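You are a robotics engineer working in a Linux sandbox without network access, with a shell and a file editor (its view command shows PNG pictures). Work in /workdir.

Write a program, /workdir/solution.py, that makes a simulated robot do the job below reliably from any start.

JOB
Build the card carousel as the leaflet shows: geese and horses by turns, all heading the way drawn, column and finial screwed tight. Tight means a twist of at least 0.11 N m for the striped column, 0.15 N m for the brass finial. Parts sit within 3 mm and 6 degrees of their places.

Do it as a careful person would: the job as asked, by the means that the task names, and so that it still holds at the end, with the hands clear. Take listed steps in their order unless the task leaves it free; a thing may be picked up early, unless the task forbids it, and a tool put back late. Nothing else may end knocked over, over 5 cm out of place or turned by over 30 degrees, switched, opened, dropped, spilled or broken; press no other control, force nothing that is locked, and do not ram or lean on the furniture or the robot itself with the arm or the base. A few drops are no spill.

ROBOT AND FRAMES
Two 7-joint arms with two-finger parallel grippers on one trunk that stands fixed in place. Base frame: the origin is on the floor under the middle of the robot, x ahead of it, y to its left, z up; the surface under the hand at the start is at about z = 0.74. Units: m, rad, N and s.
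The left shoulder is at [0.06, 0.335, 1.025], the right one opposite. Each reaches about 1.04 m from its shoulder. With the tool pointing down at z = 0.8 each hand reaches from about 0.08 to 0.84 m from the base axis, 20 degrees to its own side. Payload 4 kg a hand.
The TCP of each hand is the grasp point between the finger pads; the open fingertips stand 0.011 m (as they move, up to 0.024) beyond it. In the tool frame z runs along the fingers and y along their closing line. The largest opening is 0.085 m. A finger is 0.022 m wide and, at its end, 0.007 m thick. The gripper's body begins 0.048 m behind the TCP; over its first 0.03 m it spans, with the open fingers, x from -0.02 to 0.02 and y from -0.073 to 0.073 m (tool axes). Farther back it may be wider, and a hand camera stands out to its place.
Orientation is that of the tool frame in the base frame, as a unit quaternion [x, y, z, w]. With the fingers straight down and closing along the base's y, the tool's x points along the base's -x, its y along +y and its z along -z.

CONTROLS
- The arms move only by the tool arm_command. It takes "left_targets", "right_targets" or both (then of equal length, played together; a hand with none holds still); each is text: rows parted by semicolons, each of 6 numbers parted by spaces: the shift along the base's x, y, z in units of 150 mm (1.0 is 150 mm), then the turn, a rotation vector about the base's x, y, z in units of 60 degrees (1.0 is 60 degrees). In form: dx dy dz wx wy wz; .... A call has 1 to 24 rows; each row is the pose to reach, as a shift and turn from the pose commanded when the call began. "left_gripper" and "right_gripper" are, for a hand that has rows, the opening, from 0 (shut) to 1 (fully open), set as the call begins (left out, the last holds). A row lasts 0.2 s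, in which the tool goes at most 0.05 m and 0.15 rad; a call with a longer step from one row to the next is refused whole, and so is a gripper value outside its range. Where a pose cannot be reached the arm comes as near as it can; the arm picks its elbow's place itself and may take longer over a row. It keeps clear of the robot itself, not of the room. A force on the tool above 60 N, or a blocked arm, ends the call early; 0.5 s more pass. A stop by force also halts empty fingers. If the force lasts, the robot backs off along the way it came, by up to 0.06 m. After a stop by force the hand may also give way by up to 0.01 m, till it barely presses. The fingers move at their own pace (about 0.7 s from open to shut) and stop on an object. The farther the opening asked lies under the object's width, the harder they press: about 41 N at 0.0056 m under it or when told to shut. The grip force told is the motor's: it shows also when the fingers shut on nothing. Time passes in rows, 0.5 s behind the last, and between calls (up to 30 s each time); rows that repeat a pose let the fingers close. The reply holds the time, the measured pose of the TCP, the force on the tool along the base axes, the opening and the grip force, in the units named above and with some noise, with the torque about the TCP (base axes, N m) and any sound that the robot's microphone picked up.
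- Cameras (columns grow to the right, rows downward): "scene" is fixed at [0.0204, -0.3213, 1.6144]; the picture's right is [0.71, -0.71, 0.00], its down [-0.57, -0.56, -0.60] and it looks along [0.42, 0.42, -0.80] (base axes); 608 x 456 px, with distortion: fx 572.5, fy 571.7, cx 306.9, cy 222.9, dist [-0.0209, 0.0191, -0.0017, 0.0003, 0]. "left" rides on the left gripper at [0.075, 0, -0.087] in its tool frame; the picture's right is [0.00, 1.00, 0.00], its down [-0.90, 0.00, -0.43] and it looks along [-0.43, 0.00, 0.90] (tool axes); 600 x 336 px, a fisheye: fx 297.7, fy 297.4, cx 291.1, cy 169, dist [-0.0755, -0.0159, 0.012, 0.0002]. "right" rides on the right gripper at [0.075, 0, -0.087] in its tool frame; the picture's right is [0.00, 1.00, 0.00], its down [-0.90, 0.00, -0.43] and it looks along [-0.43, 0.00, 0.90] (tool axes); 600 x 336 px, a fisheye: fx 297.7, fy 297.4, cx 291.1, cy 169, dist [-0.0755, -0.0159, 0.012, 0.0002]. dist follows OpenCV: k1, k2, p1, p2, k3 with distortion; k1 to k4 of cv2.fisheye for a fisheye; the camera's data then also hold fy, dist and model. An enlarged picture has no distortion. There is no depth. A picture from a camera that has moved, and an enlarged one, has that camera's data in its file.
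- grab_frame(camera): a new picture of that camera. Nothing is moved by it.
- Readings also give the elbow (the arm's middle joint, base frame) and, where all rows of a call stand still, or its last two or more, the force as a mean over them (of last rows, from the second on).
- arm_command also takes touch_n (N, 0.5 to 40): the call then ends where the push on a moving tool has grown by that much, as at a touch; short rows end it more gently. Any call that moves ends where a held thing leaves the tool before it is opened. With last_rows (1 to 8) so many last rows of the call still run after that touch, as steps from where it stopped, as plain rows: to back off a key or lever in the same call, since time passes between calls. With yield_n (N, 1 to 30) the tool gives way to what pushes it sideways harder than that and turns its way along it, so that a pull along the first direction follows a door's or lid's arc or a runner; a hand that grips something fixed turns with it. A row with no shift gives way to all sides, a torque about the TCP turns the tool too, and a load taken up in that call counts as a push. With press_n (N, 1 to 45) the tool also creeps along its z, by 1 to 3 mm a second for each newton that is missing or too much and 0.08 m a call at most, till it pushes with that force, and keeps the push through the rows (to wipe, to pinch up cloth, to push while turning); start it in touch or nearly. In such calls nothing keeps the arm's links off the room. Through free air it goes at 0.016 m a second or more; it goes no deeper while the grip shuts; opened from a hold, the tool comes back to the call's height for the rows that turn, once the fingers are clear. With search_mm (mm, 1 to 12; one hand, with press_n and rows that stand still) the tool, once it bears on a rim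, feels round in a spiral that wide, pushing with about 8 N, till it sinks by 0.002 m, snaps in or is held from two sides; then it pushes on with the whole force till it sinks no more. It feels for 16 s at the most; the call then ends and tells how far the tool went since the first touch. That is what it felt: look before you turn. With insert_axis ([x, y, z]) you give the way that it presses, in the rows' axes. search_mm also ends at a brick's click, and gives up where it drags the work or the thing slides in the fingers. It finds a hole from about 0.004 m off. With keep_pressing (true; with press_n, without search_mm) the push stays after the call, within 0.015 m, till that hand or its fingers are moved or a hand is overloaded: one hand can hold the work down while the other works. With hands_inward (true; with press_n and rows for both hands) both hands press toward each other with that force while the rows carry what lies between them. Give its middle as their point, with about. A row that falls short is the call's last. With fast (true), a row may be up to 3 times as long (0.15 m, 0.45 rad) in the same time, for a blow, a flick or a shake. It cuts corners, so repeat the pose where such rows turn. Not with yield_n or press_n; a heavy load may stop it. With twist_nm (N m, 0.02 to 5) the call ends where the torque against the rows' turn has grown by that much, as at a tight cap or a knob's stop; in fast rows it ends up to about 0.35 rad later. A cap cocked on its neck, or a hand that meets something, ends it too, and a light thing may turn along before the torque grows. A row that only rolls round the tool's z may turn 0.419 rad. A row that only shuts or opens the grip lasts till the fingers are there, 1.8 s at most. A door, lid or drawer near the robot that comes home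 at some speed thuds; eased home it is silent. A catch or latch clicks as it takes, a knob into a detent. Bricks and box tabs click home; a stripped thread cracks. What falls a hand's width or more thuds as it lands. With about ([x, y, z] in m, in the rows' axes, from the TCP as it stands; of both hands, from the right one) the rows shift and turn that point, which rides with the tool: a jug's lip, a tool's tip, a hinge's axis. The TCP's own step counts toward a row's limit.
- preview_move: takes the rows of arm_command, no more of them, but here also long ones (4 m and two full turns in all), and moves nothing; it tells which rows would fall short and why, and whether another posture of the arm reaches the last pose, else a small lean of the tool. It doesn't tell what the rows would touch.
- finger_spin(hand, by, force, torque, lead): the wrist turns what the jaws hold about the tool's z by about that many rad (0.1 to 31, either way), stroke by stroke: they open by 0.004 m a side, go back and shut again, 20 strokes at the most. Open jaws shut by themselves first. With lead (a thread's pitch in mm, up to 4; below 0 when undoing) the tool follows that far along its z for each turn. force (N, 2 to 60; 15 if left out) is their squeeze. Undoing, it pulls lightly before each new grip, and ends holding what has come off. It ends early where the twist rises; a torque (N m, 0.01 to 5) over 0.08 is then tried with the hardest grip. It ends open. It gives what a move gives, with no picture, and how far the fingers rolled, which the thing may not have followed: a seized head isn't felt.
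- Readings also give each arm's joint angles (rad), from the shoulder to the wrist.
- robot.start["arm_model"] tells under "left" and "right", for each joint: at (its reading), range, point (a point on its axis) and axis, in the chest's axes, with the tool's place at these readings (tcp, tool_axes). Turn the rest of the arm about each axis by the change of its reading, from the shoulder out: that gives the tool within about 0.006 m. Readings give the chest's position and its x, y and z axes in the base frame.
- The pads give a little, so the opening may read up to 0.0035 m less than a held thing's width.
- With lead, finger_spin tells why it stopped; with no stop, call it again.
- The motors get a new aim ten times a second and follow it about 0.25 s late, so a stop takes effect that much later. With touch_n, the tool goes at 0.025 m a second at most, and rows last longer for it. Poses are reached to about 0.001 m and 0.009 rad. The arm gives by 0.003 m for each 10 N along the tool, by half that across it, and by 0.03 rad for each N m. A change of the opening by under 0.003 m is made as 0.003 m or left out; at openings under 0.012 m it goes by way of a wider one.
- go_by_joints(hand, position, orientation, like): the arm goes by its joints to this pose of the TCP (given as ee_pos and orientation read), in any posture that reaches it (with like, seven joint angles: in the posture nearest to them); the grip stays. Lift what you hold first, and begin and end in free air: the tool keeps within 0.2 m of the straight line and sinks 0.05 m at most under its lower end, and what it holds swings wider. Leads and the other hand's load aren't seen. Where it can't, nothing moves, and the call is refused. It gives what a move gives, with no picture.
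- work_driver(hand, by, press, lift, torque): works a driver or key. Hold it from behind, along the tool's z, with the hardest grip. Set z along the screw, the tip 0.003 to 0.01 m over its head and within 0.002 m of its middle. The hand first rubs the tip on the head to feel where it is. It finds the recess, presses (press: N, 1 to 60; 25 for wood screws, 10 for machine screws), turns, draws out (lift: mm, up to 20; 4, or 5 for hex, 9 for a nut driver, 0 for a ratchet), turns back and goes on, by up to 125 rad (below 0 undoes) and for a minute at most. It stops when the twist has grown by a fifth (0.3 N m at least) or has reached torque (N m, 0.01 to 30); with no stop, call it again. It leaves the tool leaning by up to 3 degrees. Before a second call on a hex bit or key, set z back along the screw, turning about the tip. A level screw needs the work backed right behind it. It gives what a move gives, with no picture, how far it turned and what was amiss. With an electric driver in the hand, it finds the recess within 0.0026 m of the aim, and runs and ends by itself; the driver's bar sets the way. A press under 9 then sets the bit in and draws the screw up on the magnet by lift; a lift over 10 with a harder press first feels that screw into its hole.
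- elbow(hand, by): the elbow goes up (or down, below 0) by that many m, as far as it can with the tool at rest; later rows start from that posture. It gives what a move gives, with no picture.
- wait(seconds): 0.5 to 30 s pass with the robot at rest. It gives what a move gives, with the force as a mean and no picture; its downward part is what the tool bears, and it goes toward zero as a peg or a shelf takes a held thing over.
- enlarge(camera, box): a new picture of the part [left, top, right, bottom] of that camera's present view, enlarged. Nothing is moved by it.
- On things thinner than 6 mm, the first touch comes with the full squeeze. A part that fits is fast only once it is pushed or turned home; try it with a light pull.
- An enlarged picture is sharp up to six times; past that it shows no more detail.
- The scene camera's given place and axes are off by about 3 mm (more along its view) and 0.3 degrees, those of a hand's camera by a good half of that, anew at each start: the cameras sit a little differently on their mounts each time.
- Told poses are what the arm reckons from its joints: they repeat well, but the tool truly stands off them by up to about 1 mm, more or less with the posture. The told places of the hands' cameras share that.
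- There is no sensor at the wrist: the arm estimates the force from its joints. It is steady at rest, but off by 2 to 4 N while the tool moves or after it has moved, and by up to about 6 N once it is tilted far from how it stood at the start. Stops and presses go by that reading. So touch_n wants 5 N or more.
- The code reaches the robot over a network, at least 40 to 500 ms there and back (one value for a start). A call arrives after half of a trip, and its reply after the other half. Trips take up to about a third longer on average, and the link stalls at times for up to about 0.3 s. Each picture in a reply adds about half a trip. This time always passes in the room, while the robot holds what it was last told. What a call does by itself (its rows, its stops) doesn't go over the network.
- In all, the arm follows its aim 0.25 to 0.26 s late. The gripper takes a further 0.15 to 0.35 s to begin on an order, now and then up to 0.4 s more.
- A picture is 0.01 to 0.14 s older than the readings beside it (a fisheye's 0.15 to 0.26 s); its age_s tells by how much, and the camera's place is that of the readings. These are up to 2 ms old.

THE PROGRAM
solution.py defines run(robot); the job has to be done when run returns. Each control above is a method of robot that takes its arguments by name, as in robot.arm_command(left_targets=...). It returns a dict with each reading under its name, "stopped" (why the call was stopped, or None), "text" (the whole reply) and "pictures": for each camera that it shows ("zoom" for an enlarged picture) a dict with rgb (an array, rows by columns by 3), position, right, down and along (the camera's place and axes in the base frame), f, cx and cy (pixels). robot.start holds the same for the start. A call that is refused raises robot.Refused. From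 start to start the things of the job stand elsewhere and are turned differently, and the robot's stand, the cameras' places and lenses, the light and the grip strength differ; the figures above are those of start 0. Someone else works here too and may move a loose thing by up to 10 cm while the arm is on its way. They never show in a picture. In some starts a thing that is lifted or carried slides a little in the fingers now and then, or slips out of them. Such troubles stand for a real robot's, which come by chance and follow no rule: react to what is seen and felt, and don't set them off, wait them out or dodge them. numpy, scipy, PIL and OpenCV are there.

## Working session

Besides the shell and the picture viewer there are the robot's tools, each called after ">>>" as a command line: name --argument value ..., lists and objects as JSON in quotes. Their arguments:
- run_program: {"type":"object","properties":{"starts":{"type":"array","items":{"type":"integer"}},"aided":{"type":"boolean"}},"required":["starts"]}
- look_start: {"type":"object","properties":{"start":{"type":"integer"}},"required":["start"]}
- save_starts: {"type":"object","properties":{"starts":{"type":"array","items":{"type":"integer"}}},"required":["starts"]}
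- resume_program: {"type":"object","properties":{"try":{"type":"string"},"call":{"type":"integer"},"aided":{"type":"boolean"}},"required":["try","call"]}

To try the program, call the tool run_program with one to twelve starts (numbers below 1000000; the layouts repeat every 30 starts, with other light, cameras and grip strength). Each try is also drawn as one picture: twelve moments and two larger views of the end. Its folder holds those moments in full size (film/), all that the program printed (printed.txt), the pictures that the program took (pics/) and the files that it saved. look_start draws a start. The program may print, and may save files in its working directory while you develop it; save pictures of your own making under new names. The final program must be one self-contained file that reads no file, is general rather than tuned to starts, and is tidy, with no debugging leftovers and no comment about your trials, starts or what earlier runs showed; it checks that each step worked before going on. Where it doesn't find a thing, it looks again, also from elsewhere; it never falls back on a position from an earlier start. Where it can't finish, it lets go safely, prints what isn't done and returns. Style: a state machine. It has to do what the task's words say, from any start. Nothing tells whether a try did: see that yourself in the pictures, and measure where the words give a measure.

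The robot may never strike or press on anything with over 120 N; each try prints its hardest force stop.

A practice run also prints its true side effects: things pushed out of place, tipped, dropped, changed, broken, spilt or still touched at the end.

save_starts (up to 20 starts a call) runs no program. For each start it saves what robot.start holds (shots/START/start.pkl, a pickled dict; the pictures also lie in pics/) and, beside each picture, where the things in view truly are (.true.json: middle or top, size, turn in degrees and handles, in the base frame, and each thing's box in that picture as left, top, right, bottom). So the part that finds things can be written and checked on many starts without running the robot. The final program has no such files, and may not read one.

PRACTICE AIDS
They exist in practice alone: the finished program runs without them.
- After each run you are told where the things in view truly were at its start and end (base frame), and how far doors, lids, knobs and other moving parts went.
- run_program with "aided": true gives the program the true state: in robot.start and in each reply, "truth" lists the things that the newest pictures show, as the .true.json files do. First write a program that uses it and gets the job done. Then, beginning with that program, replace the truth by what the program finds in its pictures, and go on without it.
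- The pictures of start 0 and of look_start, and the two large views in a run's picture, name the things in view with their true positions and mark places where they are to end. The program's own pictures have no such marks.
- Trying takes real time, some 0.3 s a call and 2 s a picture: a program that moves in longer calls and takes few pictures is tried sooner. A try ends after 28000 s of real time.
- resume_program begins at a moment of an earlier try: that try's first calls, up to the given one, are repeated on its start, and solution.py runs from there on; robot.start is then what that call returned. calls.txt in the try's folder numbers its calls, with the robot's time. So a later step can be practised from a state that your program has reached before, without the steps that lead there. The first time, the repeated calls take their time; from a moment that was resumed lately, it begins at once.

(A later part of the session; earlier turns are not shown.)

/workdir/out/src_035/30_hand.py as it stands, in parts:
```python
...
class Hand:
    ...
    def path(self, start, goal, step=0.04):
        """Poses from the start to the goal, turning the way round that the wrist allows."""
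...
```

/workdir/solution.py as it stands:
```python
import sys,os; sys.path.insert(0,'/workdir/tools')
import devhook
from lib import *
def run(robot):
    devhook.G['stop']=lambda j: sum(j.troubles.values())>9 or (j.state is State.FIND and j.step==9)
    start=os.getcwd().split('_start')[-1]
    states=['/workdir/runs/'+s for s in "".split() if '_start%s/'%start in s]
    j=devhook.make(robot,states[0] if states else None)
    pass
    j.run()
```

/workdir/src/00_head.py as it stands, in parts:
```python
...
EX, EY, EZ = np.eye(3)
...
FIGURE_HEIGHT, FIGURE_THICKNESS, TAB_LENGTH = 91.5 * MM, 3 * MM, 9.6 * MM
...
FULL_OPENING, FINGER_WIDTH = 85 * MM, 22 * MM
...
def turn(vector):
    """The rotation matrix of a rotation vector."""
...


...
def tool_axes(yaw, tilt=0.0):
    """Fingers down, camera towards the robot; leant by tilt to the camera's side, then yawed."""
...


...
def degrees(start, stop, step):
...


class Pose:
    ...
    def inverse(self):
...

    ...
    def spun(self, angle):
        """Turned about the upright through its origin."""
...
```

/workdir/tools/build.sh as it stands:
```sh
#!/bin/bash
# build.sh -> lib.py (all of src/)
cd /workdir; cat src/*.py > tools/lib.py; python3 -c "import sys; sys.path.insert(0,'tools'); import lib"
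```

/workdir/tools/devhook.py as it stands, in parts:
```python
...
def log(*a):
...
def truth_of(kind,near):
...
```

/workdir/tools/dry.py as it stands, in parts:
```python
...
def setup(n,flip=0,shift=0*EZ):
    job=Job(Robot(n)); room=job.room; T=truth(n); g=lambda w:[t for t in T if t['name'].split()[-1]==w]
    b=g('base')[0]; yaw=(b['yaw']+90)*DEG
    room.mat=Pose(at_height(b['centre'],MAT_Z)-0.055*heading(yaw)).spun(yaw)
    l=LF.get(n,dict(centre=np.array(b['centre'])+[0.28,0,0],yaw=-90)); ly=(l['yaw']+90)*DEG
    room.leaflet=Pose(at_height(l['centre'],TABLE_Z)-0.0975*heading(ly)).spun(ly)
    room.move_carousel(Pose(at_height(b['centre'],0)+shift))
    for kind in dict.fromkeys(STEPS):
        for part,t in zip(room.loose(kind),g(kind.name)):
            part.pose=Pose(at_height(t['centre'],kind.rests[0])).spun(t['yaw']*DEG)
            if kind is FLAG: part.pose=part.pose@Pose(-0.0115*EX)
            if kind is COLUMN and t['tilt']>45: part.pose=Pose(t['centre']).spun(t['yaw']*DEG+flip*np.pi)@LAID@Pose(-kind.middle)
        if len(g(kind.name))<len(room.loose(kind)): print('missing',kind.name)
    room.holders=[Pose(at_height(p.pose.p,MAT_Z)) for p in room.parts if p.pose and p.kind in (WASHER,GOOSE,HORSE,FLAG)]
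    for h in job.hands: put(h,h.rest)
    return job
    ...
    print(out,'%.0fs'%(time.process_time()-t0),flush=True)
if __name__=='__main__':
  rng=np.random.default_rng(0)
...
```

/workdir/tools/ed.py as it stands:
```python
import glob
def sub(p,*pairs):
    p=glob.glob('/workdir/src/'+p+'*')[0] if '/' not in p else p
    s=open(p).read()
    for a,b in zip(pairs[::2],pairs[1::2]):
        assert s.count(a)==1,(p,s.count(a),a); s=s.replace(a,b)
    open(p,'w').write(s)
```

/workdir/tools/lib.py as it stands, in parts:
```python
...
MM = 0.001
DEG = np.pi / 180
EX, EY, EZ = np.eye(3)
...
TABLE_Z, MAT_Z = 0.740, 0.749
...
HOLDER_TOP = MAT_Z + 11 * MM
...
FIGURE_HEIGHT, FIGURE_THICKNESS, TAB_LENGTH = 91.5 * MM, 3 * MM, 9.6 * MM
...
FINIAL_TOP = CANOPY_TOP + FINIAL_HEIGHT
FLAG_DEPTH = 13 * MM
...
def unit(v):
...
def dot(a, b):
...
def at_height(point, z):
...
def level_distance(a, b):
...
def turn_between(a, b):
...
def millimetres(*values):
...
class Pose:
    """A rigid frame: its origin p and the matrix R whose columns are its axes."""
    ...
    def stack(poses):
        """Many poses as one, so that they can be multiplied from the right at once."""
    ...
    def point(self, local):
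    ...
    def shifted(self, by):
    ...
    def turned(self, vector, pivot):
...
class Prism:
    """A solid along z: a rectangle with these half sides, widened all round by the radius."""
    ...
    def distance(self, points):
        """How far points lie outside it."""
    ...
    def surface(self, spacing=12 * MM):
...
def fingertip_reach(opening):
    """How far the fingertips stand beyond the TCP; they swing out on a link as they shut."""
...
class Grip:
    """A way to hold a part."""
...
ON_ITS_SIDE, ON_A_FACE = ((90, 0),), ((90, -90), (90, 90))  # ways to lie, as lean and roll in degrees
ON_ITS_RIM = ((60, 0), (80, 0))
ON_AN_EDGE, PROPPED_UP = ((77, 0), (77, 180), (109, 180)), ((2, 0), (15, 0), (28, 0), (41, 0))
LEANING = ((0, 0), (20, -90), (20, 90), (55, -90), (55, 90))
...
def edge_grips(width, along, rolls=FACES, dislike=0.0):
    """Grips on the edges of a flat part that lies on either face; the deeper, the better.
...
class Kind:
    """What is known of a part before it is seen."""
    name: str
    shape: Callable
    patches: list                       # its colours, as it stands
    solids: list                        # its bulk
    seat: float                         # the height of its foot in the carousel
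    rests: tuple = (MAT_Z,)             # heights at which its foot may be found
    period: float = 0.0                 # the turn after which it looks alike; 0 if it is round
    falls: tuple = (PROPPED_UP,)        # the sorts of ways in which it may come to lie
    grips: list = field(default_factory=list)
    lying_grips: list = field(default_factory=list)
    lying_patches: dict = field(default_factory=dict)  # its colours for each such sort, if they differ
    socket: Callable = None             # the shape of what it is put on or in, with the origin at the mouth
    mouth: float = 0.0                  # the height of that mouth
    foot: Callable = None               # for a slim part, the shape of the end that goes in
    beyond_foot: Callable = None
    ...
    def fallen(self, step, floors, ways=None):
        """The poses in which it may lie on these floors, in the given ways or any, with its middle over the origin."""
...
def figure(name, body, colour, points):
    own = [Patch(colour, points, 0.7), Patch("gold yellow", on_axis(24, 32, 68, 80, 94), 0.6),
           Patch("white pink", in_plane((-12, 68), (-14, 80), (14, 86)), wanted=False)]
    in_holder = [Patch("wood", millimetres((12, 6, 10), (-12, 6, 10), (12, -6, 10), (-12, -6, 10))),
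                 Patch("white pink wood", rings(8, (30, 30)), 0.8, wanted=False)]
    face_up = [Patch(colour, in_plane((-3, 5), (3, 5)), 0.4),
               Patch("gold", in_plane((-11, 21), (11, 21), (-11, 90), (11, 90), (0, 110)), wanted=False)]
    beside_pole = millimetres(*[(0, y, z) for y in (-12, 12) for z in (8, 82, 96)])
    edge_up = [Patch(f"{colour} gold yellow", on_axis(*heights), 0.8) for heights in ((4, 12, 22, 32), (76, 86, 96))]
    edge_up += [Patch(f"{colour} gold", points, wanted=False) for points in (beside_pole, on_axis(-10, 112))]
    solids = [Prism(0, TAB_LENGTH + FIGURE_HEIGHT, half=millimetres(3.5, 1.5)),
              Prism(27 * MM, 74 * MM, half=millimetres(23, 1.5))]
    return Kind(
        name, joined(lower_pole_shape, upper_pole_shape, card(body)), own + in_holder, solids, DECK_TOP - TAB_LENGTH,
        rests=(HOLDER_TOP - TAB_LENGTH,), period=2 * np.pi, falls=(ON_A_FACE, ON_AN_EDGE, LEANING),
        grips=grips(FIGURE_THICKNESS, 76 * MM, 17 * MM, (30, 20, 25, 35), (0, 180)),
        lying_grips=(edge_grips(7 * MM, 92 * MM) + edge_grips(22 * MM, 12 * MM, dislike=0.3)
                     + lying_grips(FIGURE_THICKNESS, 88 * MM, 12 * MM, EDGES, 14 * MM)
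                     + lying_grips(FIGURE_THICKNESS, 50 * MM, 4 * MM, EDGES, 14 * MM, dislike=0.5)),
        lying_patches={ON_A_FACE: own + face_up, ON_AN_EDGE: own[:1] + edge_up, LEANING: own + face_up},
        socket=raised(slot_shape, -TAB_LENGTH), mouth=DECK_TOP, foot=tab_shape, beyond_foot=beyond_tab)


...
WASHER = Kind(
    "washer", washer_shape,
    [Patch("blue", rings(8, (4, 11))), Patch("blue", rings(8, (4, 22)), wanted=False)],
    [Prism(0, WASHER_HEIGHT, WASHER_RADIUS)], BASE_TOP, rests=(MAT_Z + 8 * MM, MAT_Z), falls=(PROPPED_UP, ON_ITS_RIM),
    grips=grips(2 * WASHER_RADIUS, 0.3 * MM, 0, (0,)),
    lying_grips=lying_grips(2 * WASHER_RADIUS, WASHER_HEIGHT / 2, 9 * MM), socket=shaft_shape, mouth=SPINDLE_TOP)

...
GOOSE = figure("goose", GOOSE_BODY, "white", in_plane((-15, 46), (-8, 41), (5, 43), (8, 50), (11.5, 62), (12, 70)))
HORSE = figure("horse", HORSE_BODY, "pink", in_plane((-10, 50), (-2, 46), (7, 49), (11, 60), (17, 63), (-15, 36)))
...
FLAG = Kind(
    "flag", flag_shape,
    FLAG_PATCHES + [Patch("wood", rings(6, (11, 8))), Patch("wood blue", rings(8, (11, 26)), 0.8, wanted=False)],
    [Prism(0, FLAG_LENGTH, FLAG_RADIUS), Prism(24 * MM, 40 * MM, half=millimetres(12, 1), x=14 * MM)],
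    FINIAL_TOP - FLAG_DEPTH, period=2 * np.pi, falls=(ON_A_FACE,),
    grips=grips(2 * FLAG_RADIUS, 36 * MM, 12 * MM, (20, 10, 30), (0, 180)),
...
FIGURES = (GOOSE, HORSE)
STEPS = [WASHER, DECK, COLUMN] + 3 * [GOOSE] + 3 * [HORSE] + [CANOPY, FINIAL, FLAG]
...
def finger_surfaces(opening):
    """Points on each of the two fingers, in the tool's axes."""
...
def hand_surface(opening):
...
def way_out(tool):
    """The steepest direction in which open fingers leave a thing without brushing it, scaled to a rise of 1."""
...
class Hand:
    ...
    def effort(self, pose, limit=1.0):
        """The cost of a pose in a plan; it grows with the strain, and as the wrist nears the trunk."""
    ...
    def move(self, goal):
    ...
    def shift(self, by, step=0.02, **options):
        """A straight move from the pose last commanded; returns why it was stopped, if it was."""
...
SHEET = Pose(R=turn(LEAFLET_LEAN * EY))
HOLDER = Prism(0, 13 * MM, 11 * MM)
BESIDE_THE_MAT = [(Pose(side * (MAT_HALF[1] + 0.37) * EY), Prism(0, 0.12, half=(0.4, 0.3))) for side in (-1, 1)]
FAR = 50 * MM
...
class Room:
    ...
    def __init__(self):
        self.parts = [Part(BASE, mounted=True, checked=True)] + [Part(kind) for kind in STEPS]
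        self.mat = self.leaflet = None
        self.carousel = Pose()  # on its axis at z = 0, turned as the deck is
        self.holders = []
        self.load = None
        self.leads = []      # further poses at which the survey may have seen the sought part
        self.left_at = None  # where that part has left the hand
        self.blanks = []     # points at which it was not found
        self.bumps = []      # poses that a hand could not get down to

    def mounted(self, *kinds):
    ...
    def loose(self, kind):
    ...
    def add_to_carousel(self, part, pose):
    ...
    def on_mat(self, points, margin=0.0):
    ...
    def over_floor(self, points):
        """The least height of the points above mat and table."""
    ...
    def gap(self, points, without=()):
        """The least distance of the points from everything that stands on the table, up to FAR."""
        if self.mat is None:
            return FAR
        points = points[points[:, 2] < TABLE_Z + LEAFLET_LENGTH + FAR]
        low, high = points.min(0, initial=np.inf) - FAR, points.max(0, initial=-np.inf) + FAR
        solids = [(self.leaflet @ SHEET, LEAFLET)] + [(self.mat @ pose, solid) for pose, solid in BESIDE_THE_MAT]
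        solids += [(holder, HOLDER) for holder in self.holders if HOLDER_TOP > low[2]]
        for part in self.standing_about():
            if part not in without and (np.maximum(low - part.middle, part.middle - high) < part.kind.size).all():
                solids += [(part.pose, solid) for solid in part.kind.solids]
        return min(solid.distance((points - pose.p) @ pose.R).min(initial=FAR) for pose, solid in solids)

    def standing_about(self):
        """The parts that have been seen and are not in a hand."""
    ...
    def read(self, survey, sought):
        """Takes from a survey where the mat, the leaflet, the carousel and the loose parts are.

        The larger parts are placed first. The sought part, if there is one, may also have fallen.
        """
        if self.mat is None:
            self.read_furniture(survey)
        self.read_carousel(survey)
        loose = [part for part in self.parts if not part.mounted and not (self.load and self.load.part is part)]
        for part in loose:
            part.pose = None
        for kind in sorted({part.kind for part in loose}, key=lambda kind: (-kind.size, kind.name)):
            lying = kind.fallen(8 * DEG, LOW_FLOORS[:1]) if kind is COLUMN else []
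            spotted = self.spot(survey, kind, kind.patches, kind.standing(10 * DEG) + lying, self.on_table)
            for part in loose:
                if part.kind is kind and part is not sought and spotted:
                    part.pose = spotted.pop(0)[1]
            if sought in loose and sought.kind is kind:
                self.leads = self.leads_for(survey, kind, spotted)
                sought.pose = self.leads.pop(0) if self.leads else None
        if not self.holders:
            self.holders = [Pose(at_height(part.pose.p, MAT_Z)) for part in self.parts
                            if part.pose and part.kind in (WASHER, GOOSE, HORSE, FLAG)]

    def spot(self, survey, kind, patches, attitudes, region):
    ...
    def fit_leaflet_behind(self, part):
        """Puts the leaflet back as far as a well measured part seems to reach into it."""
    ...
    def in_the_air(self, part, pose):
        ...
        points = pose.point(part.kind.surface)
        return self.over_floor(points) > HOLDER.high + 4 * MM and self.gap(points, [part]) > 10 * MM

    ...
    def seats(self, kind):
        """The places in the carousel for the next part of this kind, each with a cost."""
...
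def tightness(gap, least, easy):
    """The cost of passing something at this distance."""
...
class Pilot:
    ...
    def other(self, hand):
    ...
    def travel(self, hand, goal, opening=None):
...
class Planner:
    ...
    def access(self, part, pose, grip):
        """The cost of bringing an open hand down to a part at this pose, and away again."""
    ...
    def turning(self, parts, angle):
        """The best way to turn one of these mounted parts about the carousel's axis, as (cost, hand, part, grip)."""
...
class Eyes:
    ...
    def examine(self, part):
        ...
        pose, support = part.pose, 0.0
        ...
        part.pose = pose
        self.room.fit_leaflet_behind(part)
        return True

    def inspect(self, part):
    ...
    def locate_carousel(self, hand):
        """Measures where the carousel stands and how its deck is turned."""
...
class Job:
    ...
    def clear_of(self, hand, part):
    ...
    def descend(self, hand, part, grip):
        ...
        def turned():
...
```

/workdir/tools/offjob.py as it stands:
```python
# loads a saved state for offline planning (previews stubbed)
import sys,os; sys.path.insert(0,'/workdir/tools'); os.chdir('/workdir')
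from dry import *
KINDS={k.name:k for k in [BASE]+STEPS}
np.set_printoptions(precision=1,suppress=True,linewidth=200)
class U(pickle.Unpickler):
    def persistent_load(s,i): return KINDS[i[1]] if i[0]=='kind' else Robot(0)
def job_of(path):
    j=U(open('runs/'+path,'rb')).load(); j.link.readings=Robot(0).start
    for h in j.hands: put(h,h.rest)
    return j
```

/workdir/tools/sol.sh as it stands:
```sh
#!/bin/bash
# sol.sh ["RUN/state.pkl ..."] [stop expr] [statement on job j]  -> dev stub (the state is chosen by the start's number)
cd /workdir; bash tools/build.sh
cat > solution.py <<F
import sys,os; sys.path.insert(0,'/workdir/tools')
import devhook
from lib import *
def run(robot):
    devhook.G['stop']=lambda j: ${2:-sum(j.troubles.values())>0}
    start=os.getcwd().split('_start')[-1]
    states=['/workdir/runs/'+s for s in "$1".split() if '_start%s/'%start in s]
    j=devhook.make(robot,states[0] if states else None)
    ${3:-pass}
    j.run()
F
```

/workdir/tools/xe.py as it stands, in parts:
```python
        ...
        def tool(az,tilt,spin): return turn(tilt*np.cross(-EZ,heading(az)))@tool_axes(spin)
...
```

```bash
cd /workdir && python - <<'E'
import sys; sys.path.insert(0,'tools')
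from ed import sub
sub('25_kinds','''    period: float = 0.0                 # the turn''','''    holder: Prism = None                # what it stands in or on at first, in the mat's axes
    period: float = 0.0                 # the turn''',
'''        rests=(HOLDER_TOP - TAB_LENGTH,), period=2 * np.pi, falls=(ON_A_FACE, ON_AN_EDGE, LEANING),
''','''        rests=(HOLDER_TOP - TAB_LENGTH,), holder=Prism(0, 12 * MM, half=millimetres(9, 16)),
        period=2 * np.pi, falls=(ON_A_FACE, ON_AN_EDGE, LEANING),
''',
'''BASE_TOP, rests=(MAT_Z + 8 * MM, MAT_Z), falls=(PROPPED_UP, ON_ITS_RIM),
    grips=''','''BASE_TOP,
    rests=(MAT_Z + 8 * MM, MAT_Z), holder=Prism(0, 13 * MM, 11 * MM), falls=(PROPPED_UP, ON_ITS_RIM),
    grips=''',
'''    FINIAL_TOP - FLAG_DEPTH, period''','''    FINIAL_TOP - FLAG_DEPTH, holder=Prism(0, 13 * MM, half=millimetres(10, 10)), period''')
sub('35_room','''HOLDER = Prism(0, 13 * MM, 11 * MM)
''','',
'''        self.holders = []
''','''        self.holders = []       # each with its pose
''',
'''        solids += [(holder, HOLDER) for holder in self.holders if HOLDER_TOP > low[2]]
''','''        solids += self.holders if HOLDER_TOP > low[2] else []
''',
'''            self.holders = [Pose(at_height(part.pose.p, MAT_Z)) for part in self.parts
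                            if part.pose and part.kind in (WASHER, GOOSE, HORSE, FLAG)]
''','''            self.holders = [self.holder_of(part) for part in self.standing_about() if part.kind.holder]

    def holder_of(self, part):
        return Pose(at_height(part.pose.p, MAT_Z), self.mat.R), part.kind.holder

    def fit_holder_under(self, part):
        """Puts the holder in which a well measured part stands right under it."""
        if part.kind.holder and part.pose.lean < 10 * DEG:
            self.holders = [self.holder_of(part) if level_distance(pose.p, part.pose.p) < 25 * MM else (pose, solid)
                            for pose, solid in self.holders]
''',
'''self.over_floor(points) > HOLDER.high + 4 * MM and''','''points[:, 2].min() > HOLDER_TOP + 6 * MM and''')
sub('45_eyes','''        self.room.fit_leaflet_behind(part)
''','''        self.room.fit_leaflet_behind(part)
        self.room.fit_holder_under(part)
''')
sub('/workdir/tools/dry.py',"room.holders=[Pose(at_height(p.pose.p,MAT_Z)) for p in room.parts if p.pose and p.kind in (WASHER,GOOSE,HORSE,FLAG)]","room.holders=[room.holder_of(p) for p in room.parts if p.pose and p.kind.holder]")
E
bash tools/build.sh
cat > tools/field.py <<'E'
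# figures dropped among the holders: which grip sites are accessible
from offjob import *
import lib
rnd=np.random.default_rng(int(sys.argv[1]))
up=lambda G:[g for g in G if abs(g.tool.R[2,2])<.02]
steep=lambda G:[g for g in G if abs(g.tool.R[2,2])>.55]
SITES=dict(top=edge_grips(7*MM,92*MM),bar=edge_grips(22*MM,12*MM),tab=up(edge_grips(14*MM,-3*MM))+steep(edge_grips(14*MM,4*MM)),
  tip=up(edge_grips(7*MM,104*MM)),low=steep(edge_grips(7*MM,23*MM)),bar4=up(edge_grips(22*MM,3*MM)),top82=steep(edge_grips(7*MM,82*MM)))
def scene():
    j=setup(int(rnd.integers(30))); room=j.room; n=int(rnd.integers(6))
    if any(p.pose is None for p in room.parts): return scene()
    for kind in STEPS[:3+n+1]:
        part=min(room.loose(kind),key=lambda p:level_distance(p.pose.p,room.carousel.p))
        if len(room.mounted())<4+n: room.add_to_carousel(part,room.seats(kind)[0][1]); part.checked=True
    src=part.pose.p; kind=part.kind; ways=kind.fallen(5*DEG,(MAT_Z,),ON_A_FACE)
    while True:
        pose=ways[rnd.integers(len(ways))].shifted(at_height(src+rnd.uniform(0,.4)*(room.carousel.p-src),0)+.04*np.append(rnd.normal(size=2),0))
        pts=pose.point(kind.surface); hit=np.any([s.distance((pts-p.p)@p.R)<.001 for p,s in room.holders],axis=0)
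        if hit.any():
            z=kind.surface[hit,2]
            if z.min()>55: pose=pose.turned(np.arcsin(.012/z.min())*np.cross(pose.R[:,2],EZ),pose.p)
            if z.min()>.055: pose=pose.turned(np.arcsin(.0125/z.min())*np.cross(pose.R[:,2],EZ),pose.p)
            elif z.max()<.045: pose=pose.turned(-np.arcsin(.0125/(.101-z.max()))*np.cross(pose.R[:,2],EZ),pose.point(.101*EZ))
        pts=pose.point(kind.surface)
        if room.gap(pts,[part])>0 and room.on_mat(pts).all(): part.pose=pose; return j,part,n
if __name__=='__main__':
  R=[]
  for k in range(int(sys.argv[2])):
    j,part,n=scene(); r={}
    for name,G in SITES.items():
        T=Pose.stack([part.pose@g.tool for g in G]); e=np.min([np.maximum(h.effort(T),h.effort(T.shifted(.08*EZ))) for h in j.hands],axis=0)
        r[name]=min([c+j.planner.access(part,part.pose,g) for c,g in zip(e,G) if c<np.inf]+[np.inf])
    R.append(r)
    if min(r['top'],r['bar'])>3.2: print(n,' '.join('%s %.1f'%kv for kv in r.items()),flush=True)
  print(len(R))
E
time (python tools/field.py 1 150 > out/f1.txt & python tools/field.py 2 150 > out/f2.txt; wait); grep -v missing out/f1.txt out/f2.txt
```

```text
out/f1.txt:0 top inf bar inf tab inf tip inf low inf bar4 inf top82 inf
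out/f1.txt:4 top 3.5 bar 4.8 tab inf tip 4.9 low 2.2 bar4 inf top82 3.6
out/f1.txt:2 top inf bar inf tab inf tip inf low inf bar4 inf top82 5.9
out/f1.txt:1 top inf bar inf tab inf tip inf low inf bar4 inf top82 4.8
out/f1.txt:1 top inf bar inf tab inf tip inf low inf bar4 inf top82 inf
out/f1.txt:2 top inf bar inf tab inf tip inf low inf bar4 inf top82 inf
out/f1.txt:2 top inf bar inf tab inf tip inf low inf bar4 inf top82 inf
out/f1.txt:1 top inf bar inf tab inf tip inf low inf bar4 inf top82 inf
out/f1.txt:2 top inf bar inf tab 5.6 tip inf low inf bar4 inf top82 inf
out/f1.txt:1 top inf bar inf tab inf tip inf low inf bar4 inf top82 inf
out/f1.txt:5 top inf bar inf tab inf tip inf low inf bar4 inf top82 inf
out/f1.txt:2 top inf bar inf tab 2.0 tip inf low inf bar4 inf top82 2.8
out/f1.txt:2 top inf bar inf tab inf tip inf low inf bar4 inf top82 inf
out/f1.txt:1 top 4.4 bar inf tab inf tip inf low 4.0 bar4 inf top82 2.3
out/f1.txt:5 top 3.5 bar inf tab inf tip inf low 5.3 bar4 inf top82 1.4
out/f1.txt:2 top 3.6 bar inf tab inf tip inf low inf bar4 4.0 top82 inf
out/f1.txt:1 top inf bar inf tab inf tip inf low inf bar4 inf top82 inf
out/f1.txt:2 top inf bar inf tab inf tip inf low inf bar4 inf top82 inf
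out/f1.txt:150
out/f2.txt:1 top inf bar inf tab inf tip inf low inf bar4 inf top82 inf
out/f2.txt:2 top inf bar 3.7 tab 3.1 tip inf low inf bar4 inf top82 1.7
out/f2.txt:2 top inf bar inf tab 4.5 tip inf low inf bar4 inf top82 inf
out/f2.txt:0 top inf bar inf tab inf tip inf low inf bar4 inf top82 inf
out/f2.txt:1 top 4.7 bar inf tab inf tip inf low 7.6 bar4 inf top82 5.6
out/f2.txt:1 top inf bar inf tab inf tip inf low inf bar4 inf top82 inf
out/f2.txt:2 top 3.5 bar inf tab inf tip 4.4 low inf bar4 inf top82 3.3
out/f2.txt:1 top inf bar inf tab inf tip inf low 1.9 bar4 inf top82 inf
out/f2.txt:1 top inf bar inf tab inf tip inf low 4.8 bar4 inf top82 inf
out/f2.txt:2 top inf bar inf tab inf tip inf low inf bar4 inf top82 inf
out/f2.txt:2 top inf bar inf tab inf tip inf low inf bar4 inf top82 inf
out/f2.txt:4 top inf bar inf tab inf tip inf low inf bar4 inf top82 inf
out/f2.txt:2 top inf bar inf tab inf tip inf low inf bar4 inf top82 inf
out/f2.txt:2 top inf bar inf tab inf tip inf low inf bar4 inf top82 inf
out/f2.txt:1 top 3.5 bar inf tab inf tip inf low inf bar4 inf top82 inf
out/f2.txt:2 top inf bar inf tab inf tip inf low inf bar4 inf top82 inf
out/f2.txt:0 top inf bar 4.7 tab 2.2 tip inf low inf bar4 inf top82 inf
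out/f2.txt:150
real	0m56.246s
user	1m48.463s
sys	0m0.152s
```

```bash
cd /workdir && cat > /tmp/t.py <<'E'
import sys; sys.argv=['',1]; sys.path.insert(0,'/workdir/tools')
from field import *
j=job_of('083_start119/state_0479.pkl'); room=j.room; part=j.part; print(j.state,part.pose.p)
P=[(.427,-.229),(.429,-.304),(.512,-.376),(.507,-.226),(.509,-.301),(.432,-.379)]
room.holders=[(Pose([x,y,MAT_Z],room.mat.R),GOOSE.holder) for x,y in P]
for name,G in SITES.items():
    T=Pose.stack([part.pose@g.tool for g in G]); e=np.min([np.maximum(h.effort(T),h.effort(T.shifted(.08*EZ))) for h in j.hands],axis=0)
    r=sorted((round(c+j.planner.access(part,part.pose,g),1),round(g.tool.R[2,2],2)) for c,g in zip(e,G) if c<np.inf)
    print(name,len(G),np.array([x for x in r if x[0]<np.inf][:12]).tolist())
E
python /tmp/t.py
```

```text
State.PICK [ 0.5 -0.3  0.7]
top 78 []
bar 78 []
tab 42 []
tip 12 []
low 30 []
bar4 12 []
top82 30 []
```

```bash
cd /workdir && cat >> /tmp/t.py <<'E'
for name in ('tab','low'):
  for g in SITES[name]:
    tool=part.pose@g.tool
    if tool.R[2,2]>0: continue
    pts=tool.point(hand_surface(g.opening)); H=room.holders
    a=min(room.gap(pts+r*way_out(tool),[part]) for r in (0,.015,.035,.06)); room.holders=[]; b=min(room.gap(pts+r*way_out(tool),[part]) for r in (0,.015,.035,.06)); c=min(room.gap(pts+r*way_out(tool),room.parts) for r in (0,.015,.035,.06)); room.holders=H
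    print(name,tool.R[:,2].round(2).tolist(),tool.R[:,0].round(1).tolist(),'floor %.1f gap %.1f noholder %.1f leaflet %.1f'%(room.over_floor(pts)*1000,a*1000,b*1000,c*1000),[round(float(h.effort(tool)),1) for h in j.hands])
E
python /tmp/t.py
```

```text
State.PICK [ 0.5 -0.3  0.7]
top 78 []
bar 78 []
tab 42 []
tip 12 []
low 30 []
bar4 12 []
top82 30 []
tab [-0.11, -0.03, -0.99] [0.9, 0.3, -0.1] floor -2.8 gap 3.1 noholder 24.5 leaflet 36.9 [inf, 0.0]
tab [-0.11, -0.03, -0.99] [-0.9, -0.3, 0.1] floor -2.8 gap 3.1 noholder 24.5 leaflet 50.0 [inf, 0.6]
tab [-0.11, -0.03, -0.99] [0.9, 0.3, -0.1] floor -1.8 gap 3.1 noholder 24.9 leaflet 37.3 [inf, 0.0]
tab [-0.11, -0.03, -0.99] [-0.9, -0.3, 0.1] floor -1.8 gap 3.1 noholder 24.9 leaflet 50.0 [inf, 0.6]
tab [-0.11, -0.03, -0.99] [0.9, 0.3, -0.1] floor -0.8 gap 3.2 noholder 25.4 leaflet 37.7 [inf, 0.0]
tab [-0.11, -0.03, -0.99] [-0.9, -0.3, 0.1] floor -0.8 gap 3.2 noholder 25.4 leaflet 50.0 [inf, 0.6]
tab [0.59, 0.19, -0.78] [0.7, 0.2, 0.6] floor -0.8 gap 0.0 noholder 0.0 leaflet 50.0 [inf, inf]
tab [0.71, 0.23, -0.66] [0.6, 0.2, 0.8] floor -1.0 gap 0.0 noholder 0.0 leaflet 50.0 [inf, inf]
tab [0.46, 0.15, -0.88] [0.8, 0.3, 0.5] floor -0.7 gap 1.6 noholder 2.0 leaflet 50.0 [inf, inf]
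tab [-0.75, -0.23, -0.62] [-0.6, -0.2, 0.8] floor -0.8 gap 0.0 noholder 0.0 leaflet 0.0 [inf, inf]
tab [-0.84, -0.26, -0.48] [-0.5, -0.1, 0.9] floor -0.7 gap 0.0 noholder 0.0 leaflet 0.0 [inf, inf]
tab [0.59, 0.19, -0.78] [0.7, 0.2, 0.6] floor 0.2 gap 0.0 noholder 0.0 leaflet 50.0 [inf, inf]
tab [0.71, 0.23, -0.66] [0.6, 0.2, 0.8] floor 0.0 gap 0.0 noholder 0.0 leaflet 50.0 [inf, inf]
tab [0.46, 0.15, -0.88] [0.8, 0.3, 0.5] floor 0.4 gap 1.8 noholder 3.0 leaflet 50.0 [inf, inf]
tab [-0.75, -0.23, -0.62] [-0.6, -0.2, 0.8] floor 0.1 gap 0.0 noholder 0.0 leaflet 0.0 [inf, inf]
tab [-0.84, -0.26, -0.48] [-0.5, -0.1, 0.9] floor 0.3 gap 0.0 noholder 0.0 leaflet 0.0 [inf, inf]
tab [0.59, 0.19, -0.78] [0.7, 0.2, 0.6] floor 1.3 gap 0.0 noholder 0.0 leaflet 50.0 [inf, inf]
tab [0.71, 0.23, -0.66] [0.6, 0.2, 0.8] floor 1.1 gap 0.0 noholder 0.0 leaflet 50.0 [inf, inf]
tab [0.46, 0.15, -0.88] [0.8, 0.3, 0.5] floor 1.4 gap 1.9 noholder 2.8 leaflet 50.0 [inf, inf]
tab [-0.75, -0.23, -0.62] [-0.6, -0.2, 0.8] floor 1.1 gap 0.0 noholder 0.0 leaflet 0.0 [inf, inf]
tab [-0.84, -0.26, -0.48] [-0.5, -0.1, 0.9] floor 1.2 gap 0.0 noholder 0.0 leaflet 0.0 [inf, inf]
low [0.59, 0.19, -0.78] [0.7, 0.2, 0.6] floor 1.1 gap 0.0 noholder 0.0 leaflet 50.0 [inf, inf]
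low [0.71, 0.23, -0.66] [0.6, 0.2, 0.8] floor 0.9 gap 0.0 noholder 0.0 leaflet 50.0 [inf, inf]
low [0.46, 0.15, -0.88] [0.8, 0.3, 0.5] floor 1.3 gap 0.0 noholder 0.0 leaflet 50.0 [inf, inf]
low [-0.75, -0.23, -0.62] [-0.6, -0.2, 0.8] floor 1.2 gap 0.0 noholder 0.0 leaflet 0.0 [inf, inf]
low [-0.84, -0.26, -0.48] [-0.5, -0.1, 0.9] floor 1.4 gap 0.0 noholder 0.0 leaflet 0.0 [inf, inf]
low [0.59, 0.19, -0.78] [0.7, 0.2, 0.6] floor 2.2 gap 0.0 noholder 0.0 leaflet 50.0 [inf, inf]
low [0.71, 0.23, -0.66] [0.6, 0.2, 0.8] floor 2.0 gap 0.0 noholder 0.0 leaflet 50.0 [inf, inf]
low [0.46, 0.15, -0.88] [0.8, 0.3, 0.5] floor 2.3 gap 0.0 noholder 0.0 leaflet 50.0 [inf, inf]
low [-0.75, -0.23, -0.62] [-0.6, -0.2, 0.8] floor 2.1 gap 0.0 noholder 0.0 leaflet 0.0 [inf, inf]
low [-0.84, -0.26, -0.48] [-0.5, -0.1, 0.9] floor 2.3 gap 0.0 noholder 0.0 leaflet 0.0 [inf, inf]
low [0.59, 0.19, -0.78] [0.7, 0.2, 0.6] floor 3.2 gap 0.0 noholder 0.0 leaflet 50.0 [inf, inf]
low [0.71, 0.23, -0.66] [0.6, 0.2, 0.8] floor 3.0 gap 0.0 noholder 0.0 leaflet 50.0 [inf, inf]
low [0.46, 0.15, -0.88] [0.8, 0.3, 0.5] floor 3.3 gap 0.0 noholder 0.0 leaflet 50.0 [inf, inf]
low [-0.75, -0.23, -0.62] [-0.6, -0.2, 0.8] floor 3.1 gap 0.0 noholder 0.0 leaflet 0.0 [inf, inf]
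low [-0.84, -0.26, -0.48] [-0.5, -0.1, 0.9] floor 3.2 gap 0.0 noholder 0.0 leaflet 0.0 [inf, inf]
```

```bash
cd /workdir && python - <<'E'
import sys; sys.path.insert(0,'tools')
from ed import sub
sub('25_kinds','''@dataclass(eq=False)
class Kind:''','''def makeshift_grips(width, corner, outward):
    """Nearly upright grips on the edges of a lying figure, for want of room elsewhere.

    From a point in the figure's plane, the fingers' ends run outward: that is an angle from its z towards its x.
    """
    choices = []
    for tilt, depth, face, yaw in product(degrees(0, 15, 7), millimetres(1.2, 0.2), (-1, 1), (0, np.pi)):
        end = Pose(corner, turn(outward * EY)) @ Pose().spun(face * 90 * DEG) @ LAID.inverse()
        end = end @ Pose(-depth * EZ, turn(-tilt * EY)) @ Pose(FINGER_WIDTH / 2 * EX, tool_axes(yaw))
        choices.append(Grip(end @ Pose(-fingertip_reach(width) * EZ), width, width + 8 * MM, 1.5 + tilt - 130 * depth))
    return choices


@dataclass(eq=False)
class Kind:''',
'''    solids = [Prism(0, TAB_LENGTH + FIGURE_HEIGHT''','''    makeshifts = makeshift_grips(14 * MM, 7.5 * MM * EZ, np.pi)
    for side in (-1, 1):
        low, high = np.percentile(body[side * body[:, 0] > 2 * MM, 2], (0, 100))
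        makeshifts += makeshift_grips(high - low, [side * 5.5 * MM, 0, (low + high) / 2], side * 90 * DEG)
    solids = [Prism(0, TAB_LENGTH + FIGURE_HEIGHT''',
'''edge_grips(22 * MM, 12 * MM, dislike=0.3)
''','''edge_grips(22 * MM, 12 * MM, dislike=0.3) + makeshifts
''')
E
sed -n 1,21p src/00_head.py
```

```text
"""Builds the card carousel of the leaflet, with two arms and their hand cameras.

The program is a state machine that takes each part of the leaflet through the states FIND, PICK, MOUNT,
SCREW and CHECK. Parts are spotted by their colours in wide pictures and measured by their outlines
in enlarged ones. A state that does not work out raises Trouble, which leads to RECOVER.

Lengths are in metres and angles in radians, in the robot's base frame.
"""
from collections import Counter, deque
from dataclasses import dataclass, field, replace
from enum import Enum, auto
from functools import lru_cache, partial
from heapq import heapify, heappop, heappush
from typing import Callable

import cv2
import numpy as np
from scipy.ndimage import gaussian_filter1d
from scipy.optimize import least_squares
from scipy.spatial.transform import Rotation
```

```bash
cd /workdir && sed -i 's/^from typing import Callable/from itertools import product\nfrom typing import Callable/' src/00_head.py && grep -n "product" src/*.py | head; bash tools/build.sh; python - <<'E'
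import sys; sys.path.insert(0,'tools')
from ed import sub
sub('/workdir/tools/field.py','''def scene():''','''def sites(kind):
    M=[g for g in kind.lying_grips if g.dislike>1.2]
    return dict(top=SITES['top'],bar=SITES['bar'],tab=[g for g in M if g.width==14*MM],side=[g for g in M if g.width!=14*MM],top82=SITES['top82'])
def scene():''','in SITES.items():','in sites(part.kind).items():',"min(r['top'],r['bar'])>3.2","min(r['top'],r['bar'])>6")
E
sed -i '/^for name in (.tab.,.low.)/,$d; s/SITES.items()/sites(GOOSE).items()/' /tmp/t.py; cat >> /tmp/t.py <<'E'
for k in FIGURES:
  S=sites(k); print(k.name,len(S['tab']),len(S['side']),{round(g.width*1000,1) for g in S['side']})
for g in S['tab'][:1]+S['tab'][-1:]+S['side'][:1]+S['side'][-1:]:
    F=np.concatenate([f[:10] for f in finger_surfaces(g.width)]); P=g.tool.point(F)*1000; print(P.min(0),P.max(0),g.tool.R[:,2].round(2).tolist())
E
python /tmp/t.py; time (python tools/field.py 1 150 > out/f1.txt & python tools/field.py 2 150 > out/f2.txt; wait); grep -hv missing out/f1.txt out/f2.txt
```

```text
src/00_head.py:14:from itertools import product
src/25_kinds.py:111:    for tilt, depth, face, yaw in product(degrees(0, 15, 7), millimetres(1.2, 0.2), (-1, 1), (0, np.pi)):
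State.PICK [ 0.5 -0.3  0.7]
top 78 []
bar 78 []
tab 24 [[1.9, -0.12], [2.0, -0.12], [2.4, -0.12], [2.4, -0.12], [2.5, -0.24], [2.6, -0.24], [4.2, -0.24], [4.4, -0.24]]
side 48 []
top82 30 []
goose 24 48 {np.float64(35.1), np.float64(21.2)}
horse 24 48 {np.float64(43.8), np.float64(29.8)}
[-14.   -1.2 -14.5] [14.  -1.2  7.5] [-0.0, -1.0, 0.0]
[-14.   -5.1 -13.8] [14.   0.2  7.5] [-0.0, 0.97, -0.24]
[-27.5  -1.2  20.3] [-5.5 -1.2 64.1] [0.0, -1.0, 0.0]
[ 5.5 -5.1 23.4] [26.8  0.2 81.2] [0.24, 0.97, -0.0]
0 top inf bar inf tab inf side inf top82 inf
2 top inf bar inf tab inf side inf top82 5.9
1 top inf bar inf tab inf side 0.5 top82 4.8
1 top inf bar inf tab inf side 0.3 top82 inf
2 top inf bar inf tab inf side 1.1 top82 inf
2 top inf bar inf tab inf side 0.3 top82 inf
1 top inf bar inf tab inf side 1.7 top82 inf
2 top inf bar inf tab inf side 0.4 top82 inf
1 top inf bar inf tab inf side 0.2 top82 inf
5 top inf bar inf tab inf side 0.9 top82 inf
2 top inf bar inf tab 3.6 side 1.5 top82 2.8
2 top inf bar inf tab inf side inf top82 inf
1 top inf bar inf tab inf side inf top82 inf
2 top inf bar inf tab inf side inf top82 inf
150
1 top inf bar inf tab inf side inf top82 inf
2 top inf bar inf tab inf side inf top82 inf
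0 top inf bar inf tab inf side 2.1 top82 inf
1 top inf bar inf tab inf side inf top82 inf
1 top inf bar inf tab inf side 2.5 top82 inf
1 top inf bar inf tab inf side inf top82 inf
2 top inf bar inf tab inf side inf top82 inf
2 top inf bar inf tab inf side inf top82 inf
4 top inf bar inf tab inf side inf top82 inf
2 top inf bar inf tab inf side 0.2 top82 inf
2 top inf bar inf tab inf side 1.1 top82 inf
2 top inf bar inf tab inf side inf top82 inf
150
real	1m1.887s
user	1m58.988s
sys	0m0.130s
```

```bash
cd /workdir && python - <<'E'
import sys; sys.path.insert(0,'tools')
from ed import sub
sub('40_plan','''        bumps = sum(np.linalg.norm(tool.p - bump.p) < 6 * MM and turn_between(tool, bump) < 20 * DEG
                    for bump in self.room.bumps)
        return tightness(gap, 0.5 * MM, 14 * MM) + 2 * MM / (gap + 0.1 * MM) + 2 * bumps
''','''        bumps = sum(likeness(tool, bump) for bump in self.room.bumps)
        return tightness(gap, 0.5 * MM, 14 * MM) + 2 * MM / (gap + 0.1 * MM) + 1.5 * bumps
''','''def over(tool, opening''','''def likeness(tool, other):
    """1 if the fingertips are at much the same places with both poses, 2 if all of the hand is, else 0."""
    tips = fingertip_reach(0) * EZ
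    near = np.linalg.norm(tool.point(tips) - other.point(tips)) < 10 * MM
    in_line = abs(dot(tool.R[:, 1], other.R[:, 1])) > np.cos(20 * DEG)
    return (2 if turn_between(tool, other) < 20 * DEG else 1) if near and in_line else 0


def over(tool, opening''')
E
bash tools/sol.sh "083_start119/state_0471.pkl" "sum(j.troubles.values())>4 or j.step==6" "j.room.holders=[(Pose([x,y,MAT_Z],j.room.mat.R),GOOSE.holder) for x,y in [(.427,-.229),(.433,-.303),(.512,-.376),(.509,-.225),(.509,-.301),(.441,-.375),(.321,-.319),(.281,.057)]]"
```

```text
(no output)
```

>>> resume_program --try "083_start119" --call 471 --aided true

```text
start 119: the program ran to its end; ended at 1087 s after 199 calls; force stops 0; side effects: none; picture: runs/084_start119/film.png
truly, at the start (base frame, m): carousel base middle [0.447, -0.073, 0.78], turned -88.0 degrees; plastic washer middle [0.277, 0.056, 0.759], turned -88.0 degrees; carousel deck middle [0.303, 0.177, 0.762], turned -88.0 degrees; carousel goose middle [0.427, -0.229, 0.801], turned -88.0 degrees; carousel horse middle [0.429, -0.304, 0.801], turned -88.0 degrees; carousel goose middle [0.512, -0.376, 0.801], turned -88.0 degrees; carousel horse middle [0.507, -0.226, 0.801], turned -88.0 degrees; carousel goose middle [0.509, -0.301, 0.801], turned -88.0 degrees; carousel horse middle [0.432, -0.379, 0.801], turned -88.0 degrees; striped canopy middle [0.477, 0.182, 0.773], turned 91.0 degrees; pennant flag middle [0.32, -0.33, 0.777], turned -88.0 degrees; striped column middle [0.482, 0.063, 0.814], turned -88.0 degrees; brass finial middle [0.365, -0.23, 0.762], turned 119.0 degrees; carousel project board middle [0.392, -0.075, 0.751], turned -88.0 degrees; carousel leaflet middle [0.719, -0.168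, 0.873], turned -86.0 degrees
truly, at the end (base frame, m): carousel base middle [0.448, -0.072, 0.78], turned -96.0 degrees; plastic washer middle [0.448, -0.072, 0.771], turned -109.0 degrees; carousel deck middle [0.448, -0.071, 0.786], turned -12.0 degrees; carousel goose middle [0.398, -0.087, 0.824], turned -72.0 degrees; carousel horse middle [0.429, -0.304, 0.801], turned -88.0 degrees; carousel goose middle [0.486, -0.107, 0.824], turned 48.0 degrees; carousel horse middle [0.507, -0.226, 0.801], turned -88.0 degrees; carousel goose middle [0.459, -0.021, 0.824], turned 167.0 degrees; carousel horse middle [0.432, -0.379, 0.801], turned -88.0 degrees; striped canopy middle [0.477, 0.182, 0.773], turned 91.0 degrees; pennant flag middle [0.32, -0.33, 0.777], turned -88.0 degrees; striped column middle [0.448, -0.072, 0.865], turned 146.0 degrees; brass finial middle [0.365, -0.23, 0.762], turned 119.0 degrees; carousel project board middle [0.392, -0.075, 0.751], turned -88.0 degrees; carousel leaflet middle [0.719, -0.168, 0.873], turned -86.0 degrees
```

```bash
cd /workdir && grep "== \|TROUBLE\|plan \|touch_n\|gripper': 0.0" runs/084_start119/log.txt | cut -c1-190; cat runs/084_start119/tilts.txt; ls runs/084_start119/state*
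```

```text
[471 0s] == FIND goose 5 t=748 previews 0
[475 11s] == PICK goose 5 t=757 previews 4
[475 16s]    plan 6.97 w14 o22 right z [0.01, 0.01, -1.0] x [0.95, 0.3, 0.01]
[480 22s]       r {'touch_n': 10} p [ 538.2 -331.4  773.6] F [-2.4 -1.  -0.8] Tz 0.02 w 21.9 g 0   
[481 25s]       r {'touch_n': 5} p [ 538.4 -331.2  773. ] F [-1.7 -0.3  0.2] Tz 0.08 w 21.9 g 0 stopped in row 5 (right hand): the force on the tool changed by as much as was asked; the   
[482 29s]       r {'right_gripper': 0.0} p [ 538.5 -331.4  773.3] F [-0.7 -0.3  0.2] Tz 0.05 w 14.0 g 26   
[483 32s] == RELAY goose 5 t=778 previews 7
[488 51s]       r {'touch_n': 8} p [ 303.  -128.2  790. ] F [-0.7 -2.6 -1.4] Tz 0.02 w 14.0 g 26   
[490 54s]       r {'touch_n': 8} p [ 303.  -128.   785.5] F [-0.6 -1.8 -1. ] Tz 0.10 w 14.0 g 25   
[492 58s]       r {'touch_n': 6} p [ 302.4 -128.7  775.1] F [ 0.1 -0.9 -0.2] Tz 0.06 w 14.0 g 26   
[494 61s] == FIND goose 5 t=800 previews 9
[498 72s] == PICK goose 5 t=810 previews 13
[498 75s]    plan 2.25 w7 o15 right z [-0.01, -0.71, -0.71] x [0.01, -0.71, 0.71]
[503 81s]       r {'touch_n': 10} p [303.9 -24.7 774.5] F [-0.8 -1.5 -1. ] Tz 0.06 w 15.1 g 0   
[504 85s]       r {'touch_n': 5} p [304.  -24.5 774.1] F [-1.  -1.3 -0.3] Tz 0.08 w 14.9 g 0 stopped in row 5 (right hand): the force on the tool changed by as much as was asked; the   
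[505 89s]       r {'right_gripper': 0.0} p [304.  -24.5 774.1] F [-0.8 -1.2 -0.8] Tz 0.07 w 6.7 g 26   
[506 93s] == MOUNT goose 5 t=830 previews 16
[517 122s]       r {'touch_n': 8} p [ 432.6 -147.   892.4] F [ 0.   0.2 -1.1] Tz 0.16 w 6.7 g 25   
[519 125s]       r {'touch_n': 8} p [ 432. -147.  888.] F [ 0.4 -0.3 -0.8] Tz 0.24 w 6.7 g 26   
[521 133s]       r {'touch_n': 6} p [ 431.7 -147.   876.2] F [ 1.5  2.2 -0.2] Tz 0.40 w 6.7 g 26   
[523 139s] == FIND goose 5 t=859 previews 20
[528 152s] == PICK goose 5 t=872 previews 24
[528 155s]    plan 1.34 w3 o17 right z [-0.55, 0.15, -0.82] x [0.81, -0.14, -0.57]
[533 162s]       r {'touch_n': 10} p [ 439.5 -127.8  875.2] F [-0.7 -1.7 -1.3] Tz -0.09 w 18.1 g 0   
[534 165s]       r {'right_gripper': 0.0} p [ 439.6 -128.   875.4] F [-0.7 -2.  -1.1] Tz -0.09 w 2.7 g 21   
[536 175s] == MOUNT goose 5 t=894 previews 27
[544 198s]       r {'touch_n': 8} p [ 484.5 -109.9  893.6] F [ 1.3 -0.1 -1.4] Tz 0.37 w 2.7 g 21   
[546 201s]       r {'touch_n': 8} p [ 483.8 -109.2  888. ] F [-0.2  0.1 -2.1] Tz 0.29 w 2.7 g 21   
[548 206s]       r {'touch_n': 6} p [ 483.2 -109.9  876.5] F [ 0.8 -2.9 -0.7] Tz 0.55 w 2.7 g 20   
[549 210s]       r {'right_gripper': 0.05411764705882353} p [ 483.2 -109.7  876.6] F [ 0.8 -2.9 -0.7] Tz 0.56 w 2.7 g 21   
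[551 216s] == CHECK goose 5 t=920 previews 31
[556 228s] == STRAIGHTEN goose 5 t=931 previews 35
[564 248s]       l {'touch_n': 10} p [492.4 -98.4 875.5] F [-1.   0.9  0.1] Tz 0.29 w 24.8 g 0   
[565 250s]       l {'left_gripper': 0.05411764705882353} p [493.3 -98.8 875.4] F [-0.6  1.   0.2] Tz 0.28 w 5.1 g 0   
[567 255s] == CHECK goose 5 t=964 previews 38
[575 273s] == STRAIGHTEN goose 5 t=986 previews 43
[582 289s]       l {'touch_n': 10} p [ 490.4 -103.1  874.8] F [-0.4  1.4  0.1] Tz 0.23 w 24.3 g 0   
[583 291s]       l {'left_gripper': 0.05411764705882353} p [ 490.4 -103.2  875.2] F [-0.3  1.4  0.1] Tz 0.22 w 4.9 g 0   
[585 294s] == CHECK goose 5 t=1013 previews 46
[593 313s] == STRAIGHTEN goose 5 t=1036 previews 51
[600 329s]       l {'touch_n': 10} p [ 490.2 -103.2  874.9] F [ 0.1  1.9 -0.6] Tz 0.22 w 23.5 g 0   
[601 331s]       l {'left_gripper': 0.05411764705882353} p [ 490.2 -103.2  875.2] F [ 0.1  2.  -0.6] Tz 0.23 w 5.1 g 0   
[603 337s] == CHECK goose 5 t=1063 previews 54
[611 356s] == FIND horse 6 t=1087 previews 59
472 FIND goose follow [] [(-163, 'go', 4, 50), (79, 'go', 0, 52)]
521 MOUNT goose shift ['touch_n'] [(-162, 'go', 1, 51), (-102, 'go', 0, 53), (77, 'go', 0, 51)]
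522 MOUNT goose grip ['right_gripper'] [(-162, 'go', 0, 52), (-102, 'go', 3, 54), (77, 'go', 0, 51)]
535 PICK goose follow [] [(-163, 'go', 0, 50), (-101, 'go', 0, 51), (76, 'go', 1, 54)]
550 MOUNT goose grip ['right_gripper'] [(-163, 'go', 0, 52), (-43, 'go', 4, 49), (78, 'go', 0, 52)]
565 STRAIGHTEN goose grip ['left_gripper'] [(-163, 'go', 0, 51), (-41, 'go', 1, 53), (77, 'go', 0, 53)]
566 STRAIGHTEN goose grip ['left_gripper'] [(-163, 'go', 0, 51), (-42, 'go', 4, 55), (77, 'go', 0, 53)]
583 STRAIGHTEN goose grip ['left_gripper'] [(-164, 'go', 0, 52), (-42, 'go', 0, 51), (78, 'go', 0, 53)]
584 STRAIGHTEN goose grip ['left_gripper'] [(-164, 'go', 0, 52), (-42, 'go', 4, 54), (78, 'go', 0, 53)]
601 STRAIGHTEN goose grip ['left_gripper'] [(-163, 'go', 0, 52), (-43, 'go', 0, 52), (78, 'go', 0, 52)]
runs/084_start119/state_0471.pkl
runs/084_start119/state_0479.pkl
runs/084_start119/state_0490.pkl
runs/084_start119/state_0503.pkl
runs/084_start119/state_0511.pkl
runs/084_start119/state_0522.pkl
runs/084_start119/state_0543.pkl
runs/084_start119/state_0552.pkl
runs/084_start119/state_0563.pkl
runs/084_start119/state_0582.pkl
runs/084_start119/state_0591.pkl
runs/084_start119/state_0605.pkl
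runs/084_start119/state_0618.pkl
runs/084_start119/state_0631.pkl
runs/084_start119/state_0644.pkl
runs/084_start119/state_0657.pkl
```

```bash
cd /workdir && cat > tools/xr.py <<'E'
# ways of releasing a figure in its slot
import devhook
from devhook import *
def experiment(j,variants,repeats=2):
    G['stop']=lambda j: True
    for figure in j.room.mounted(*FIGURES):
        _,hand,_,grip=j.planner.turning([figure],0); grip=replace(grip,opening=grip.opening+7*MM)
        j.pilot.travel(hand,over(figure.pose@grip.tool,grip.opening,figure.top),grip.opening); j.eyes.locate_carousel(hand); j.descend(hand,figure,grip)
        home=figure.pose@grip.tool; out=unit(at_height(figure.pose.p-j.room.carousel.p,0))
        def T():
            t=truth_of(figure.kind,figure.middle); return '%d/%+d'%(t['tilt'],round(dot(np.array(t['centre'])-figure.middle,out)*1000))
        for rep in range(repeats):
          for off in (-.7,0,.7):
            hand.move(home.shifted(off*MM*out))
            for name,steps in variants.items():
                s=''
                for step in steps:
                    if isinstance(step,tuple): hand.shift(step[0]*MM*EZ)
                    else: hand.grip(step*MM); s+=' w%.1f:%s'%(hand.width*1000,T())
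                log('X',hand.side,name,off,s)
        j.clear_of(hand,figure)
E
bash tools/sol.sh "083_start119/state_0471.pkl" "False" "j.room.holders=[]; import xr; xr.experiment(j,dict(pinch=[0,24],staged=[0,7,24],cage=[3.6,24],down=[0,(-1.2,),24,(1.2,)],lift=[0,(1.0,),24,(-1.0,)]))"
```

```text
(no output)
```

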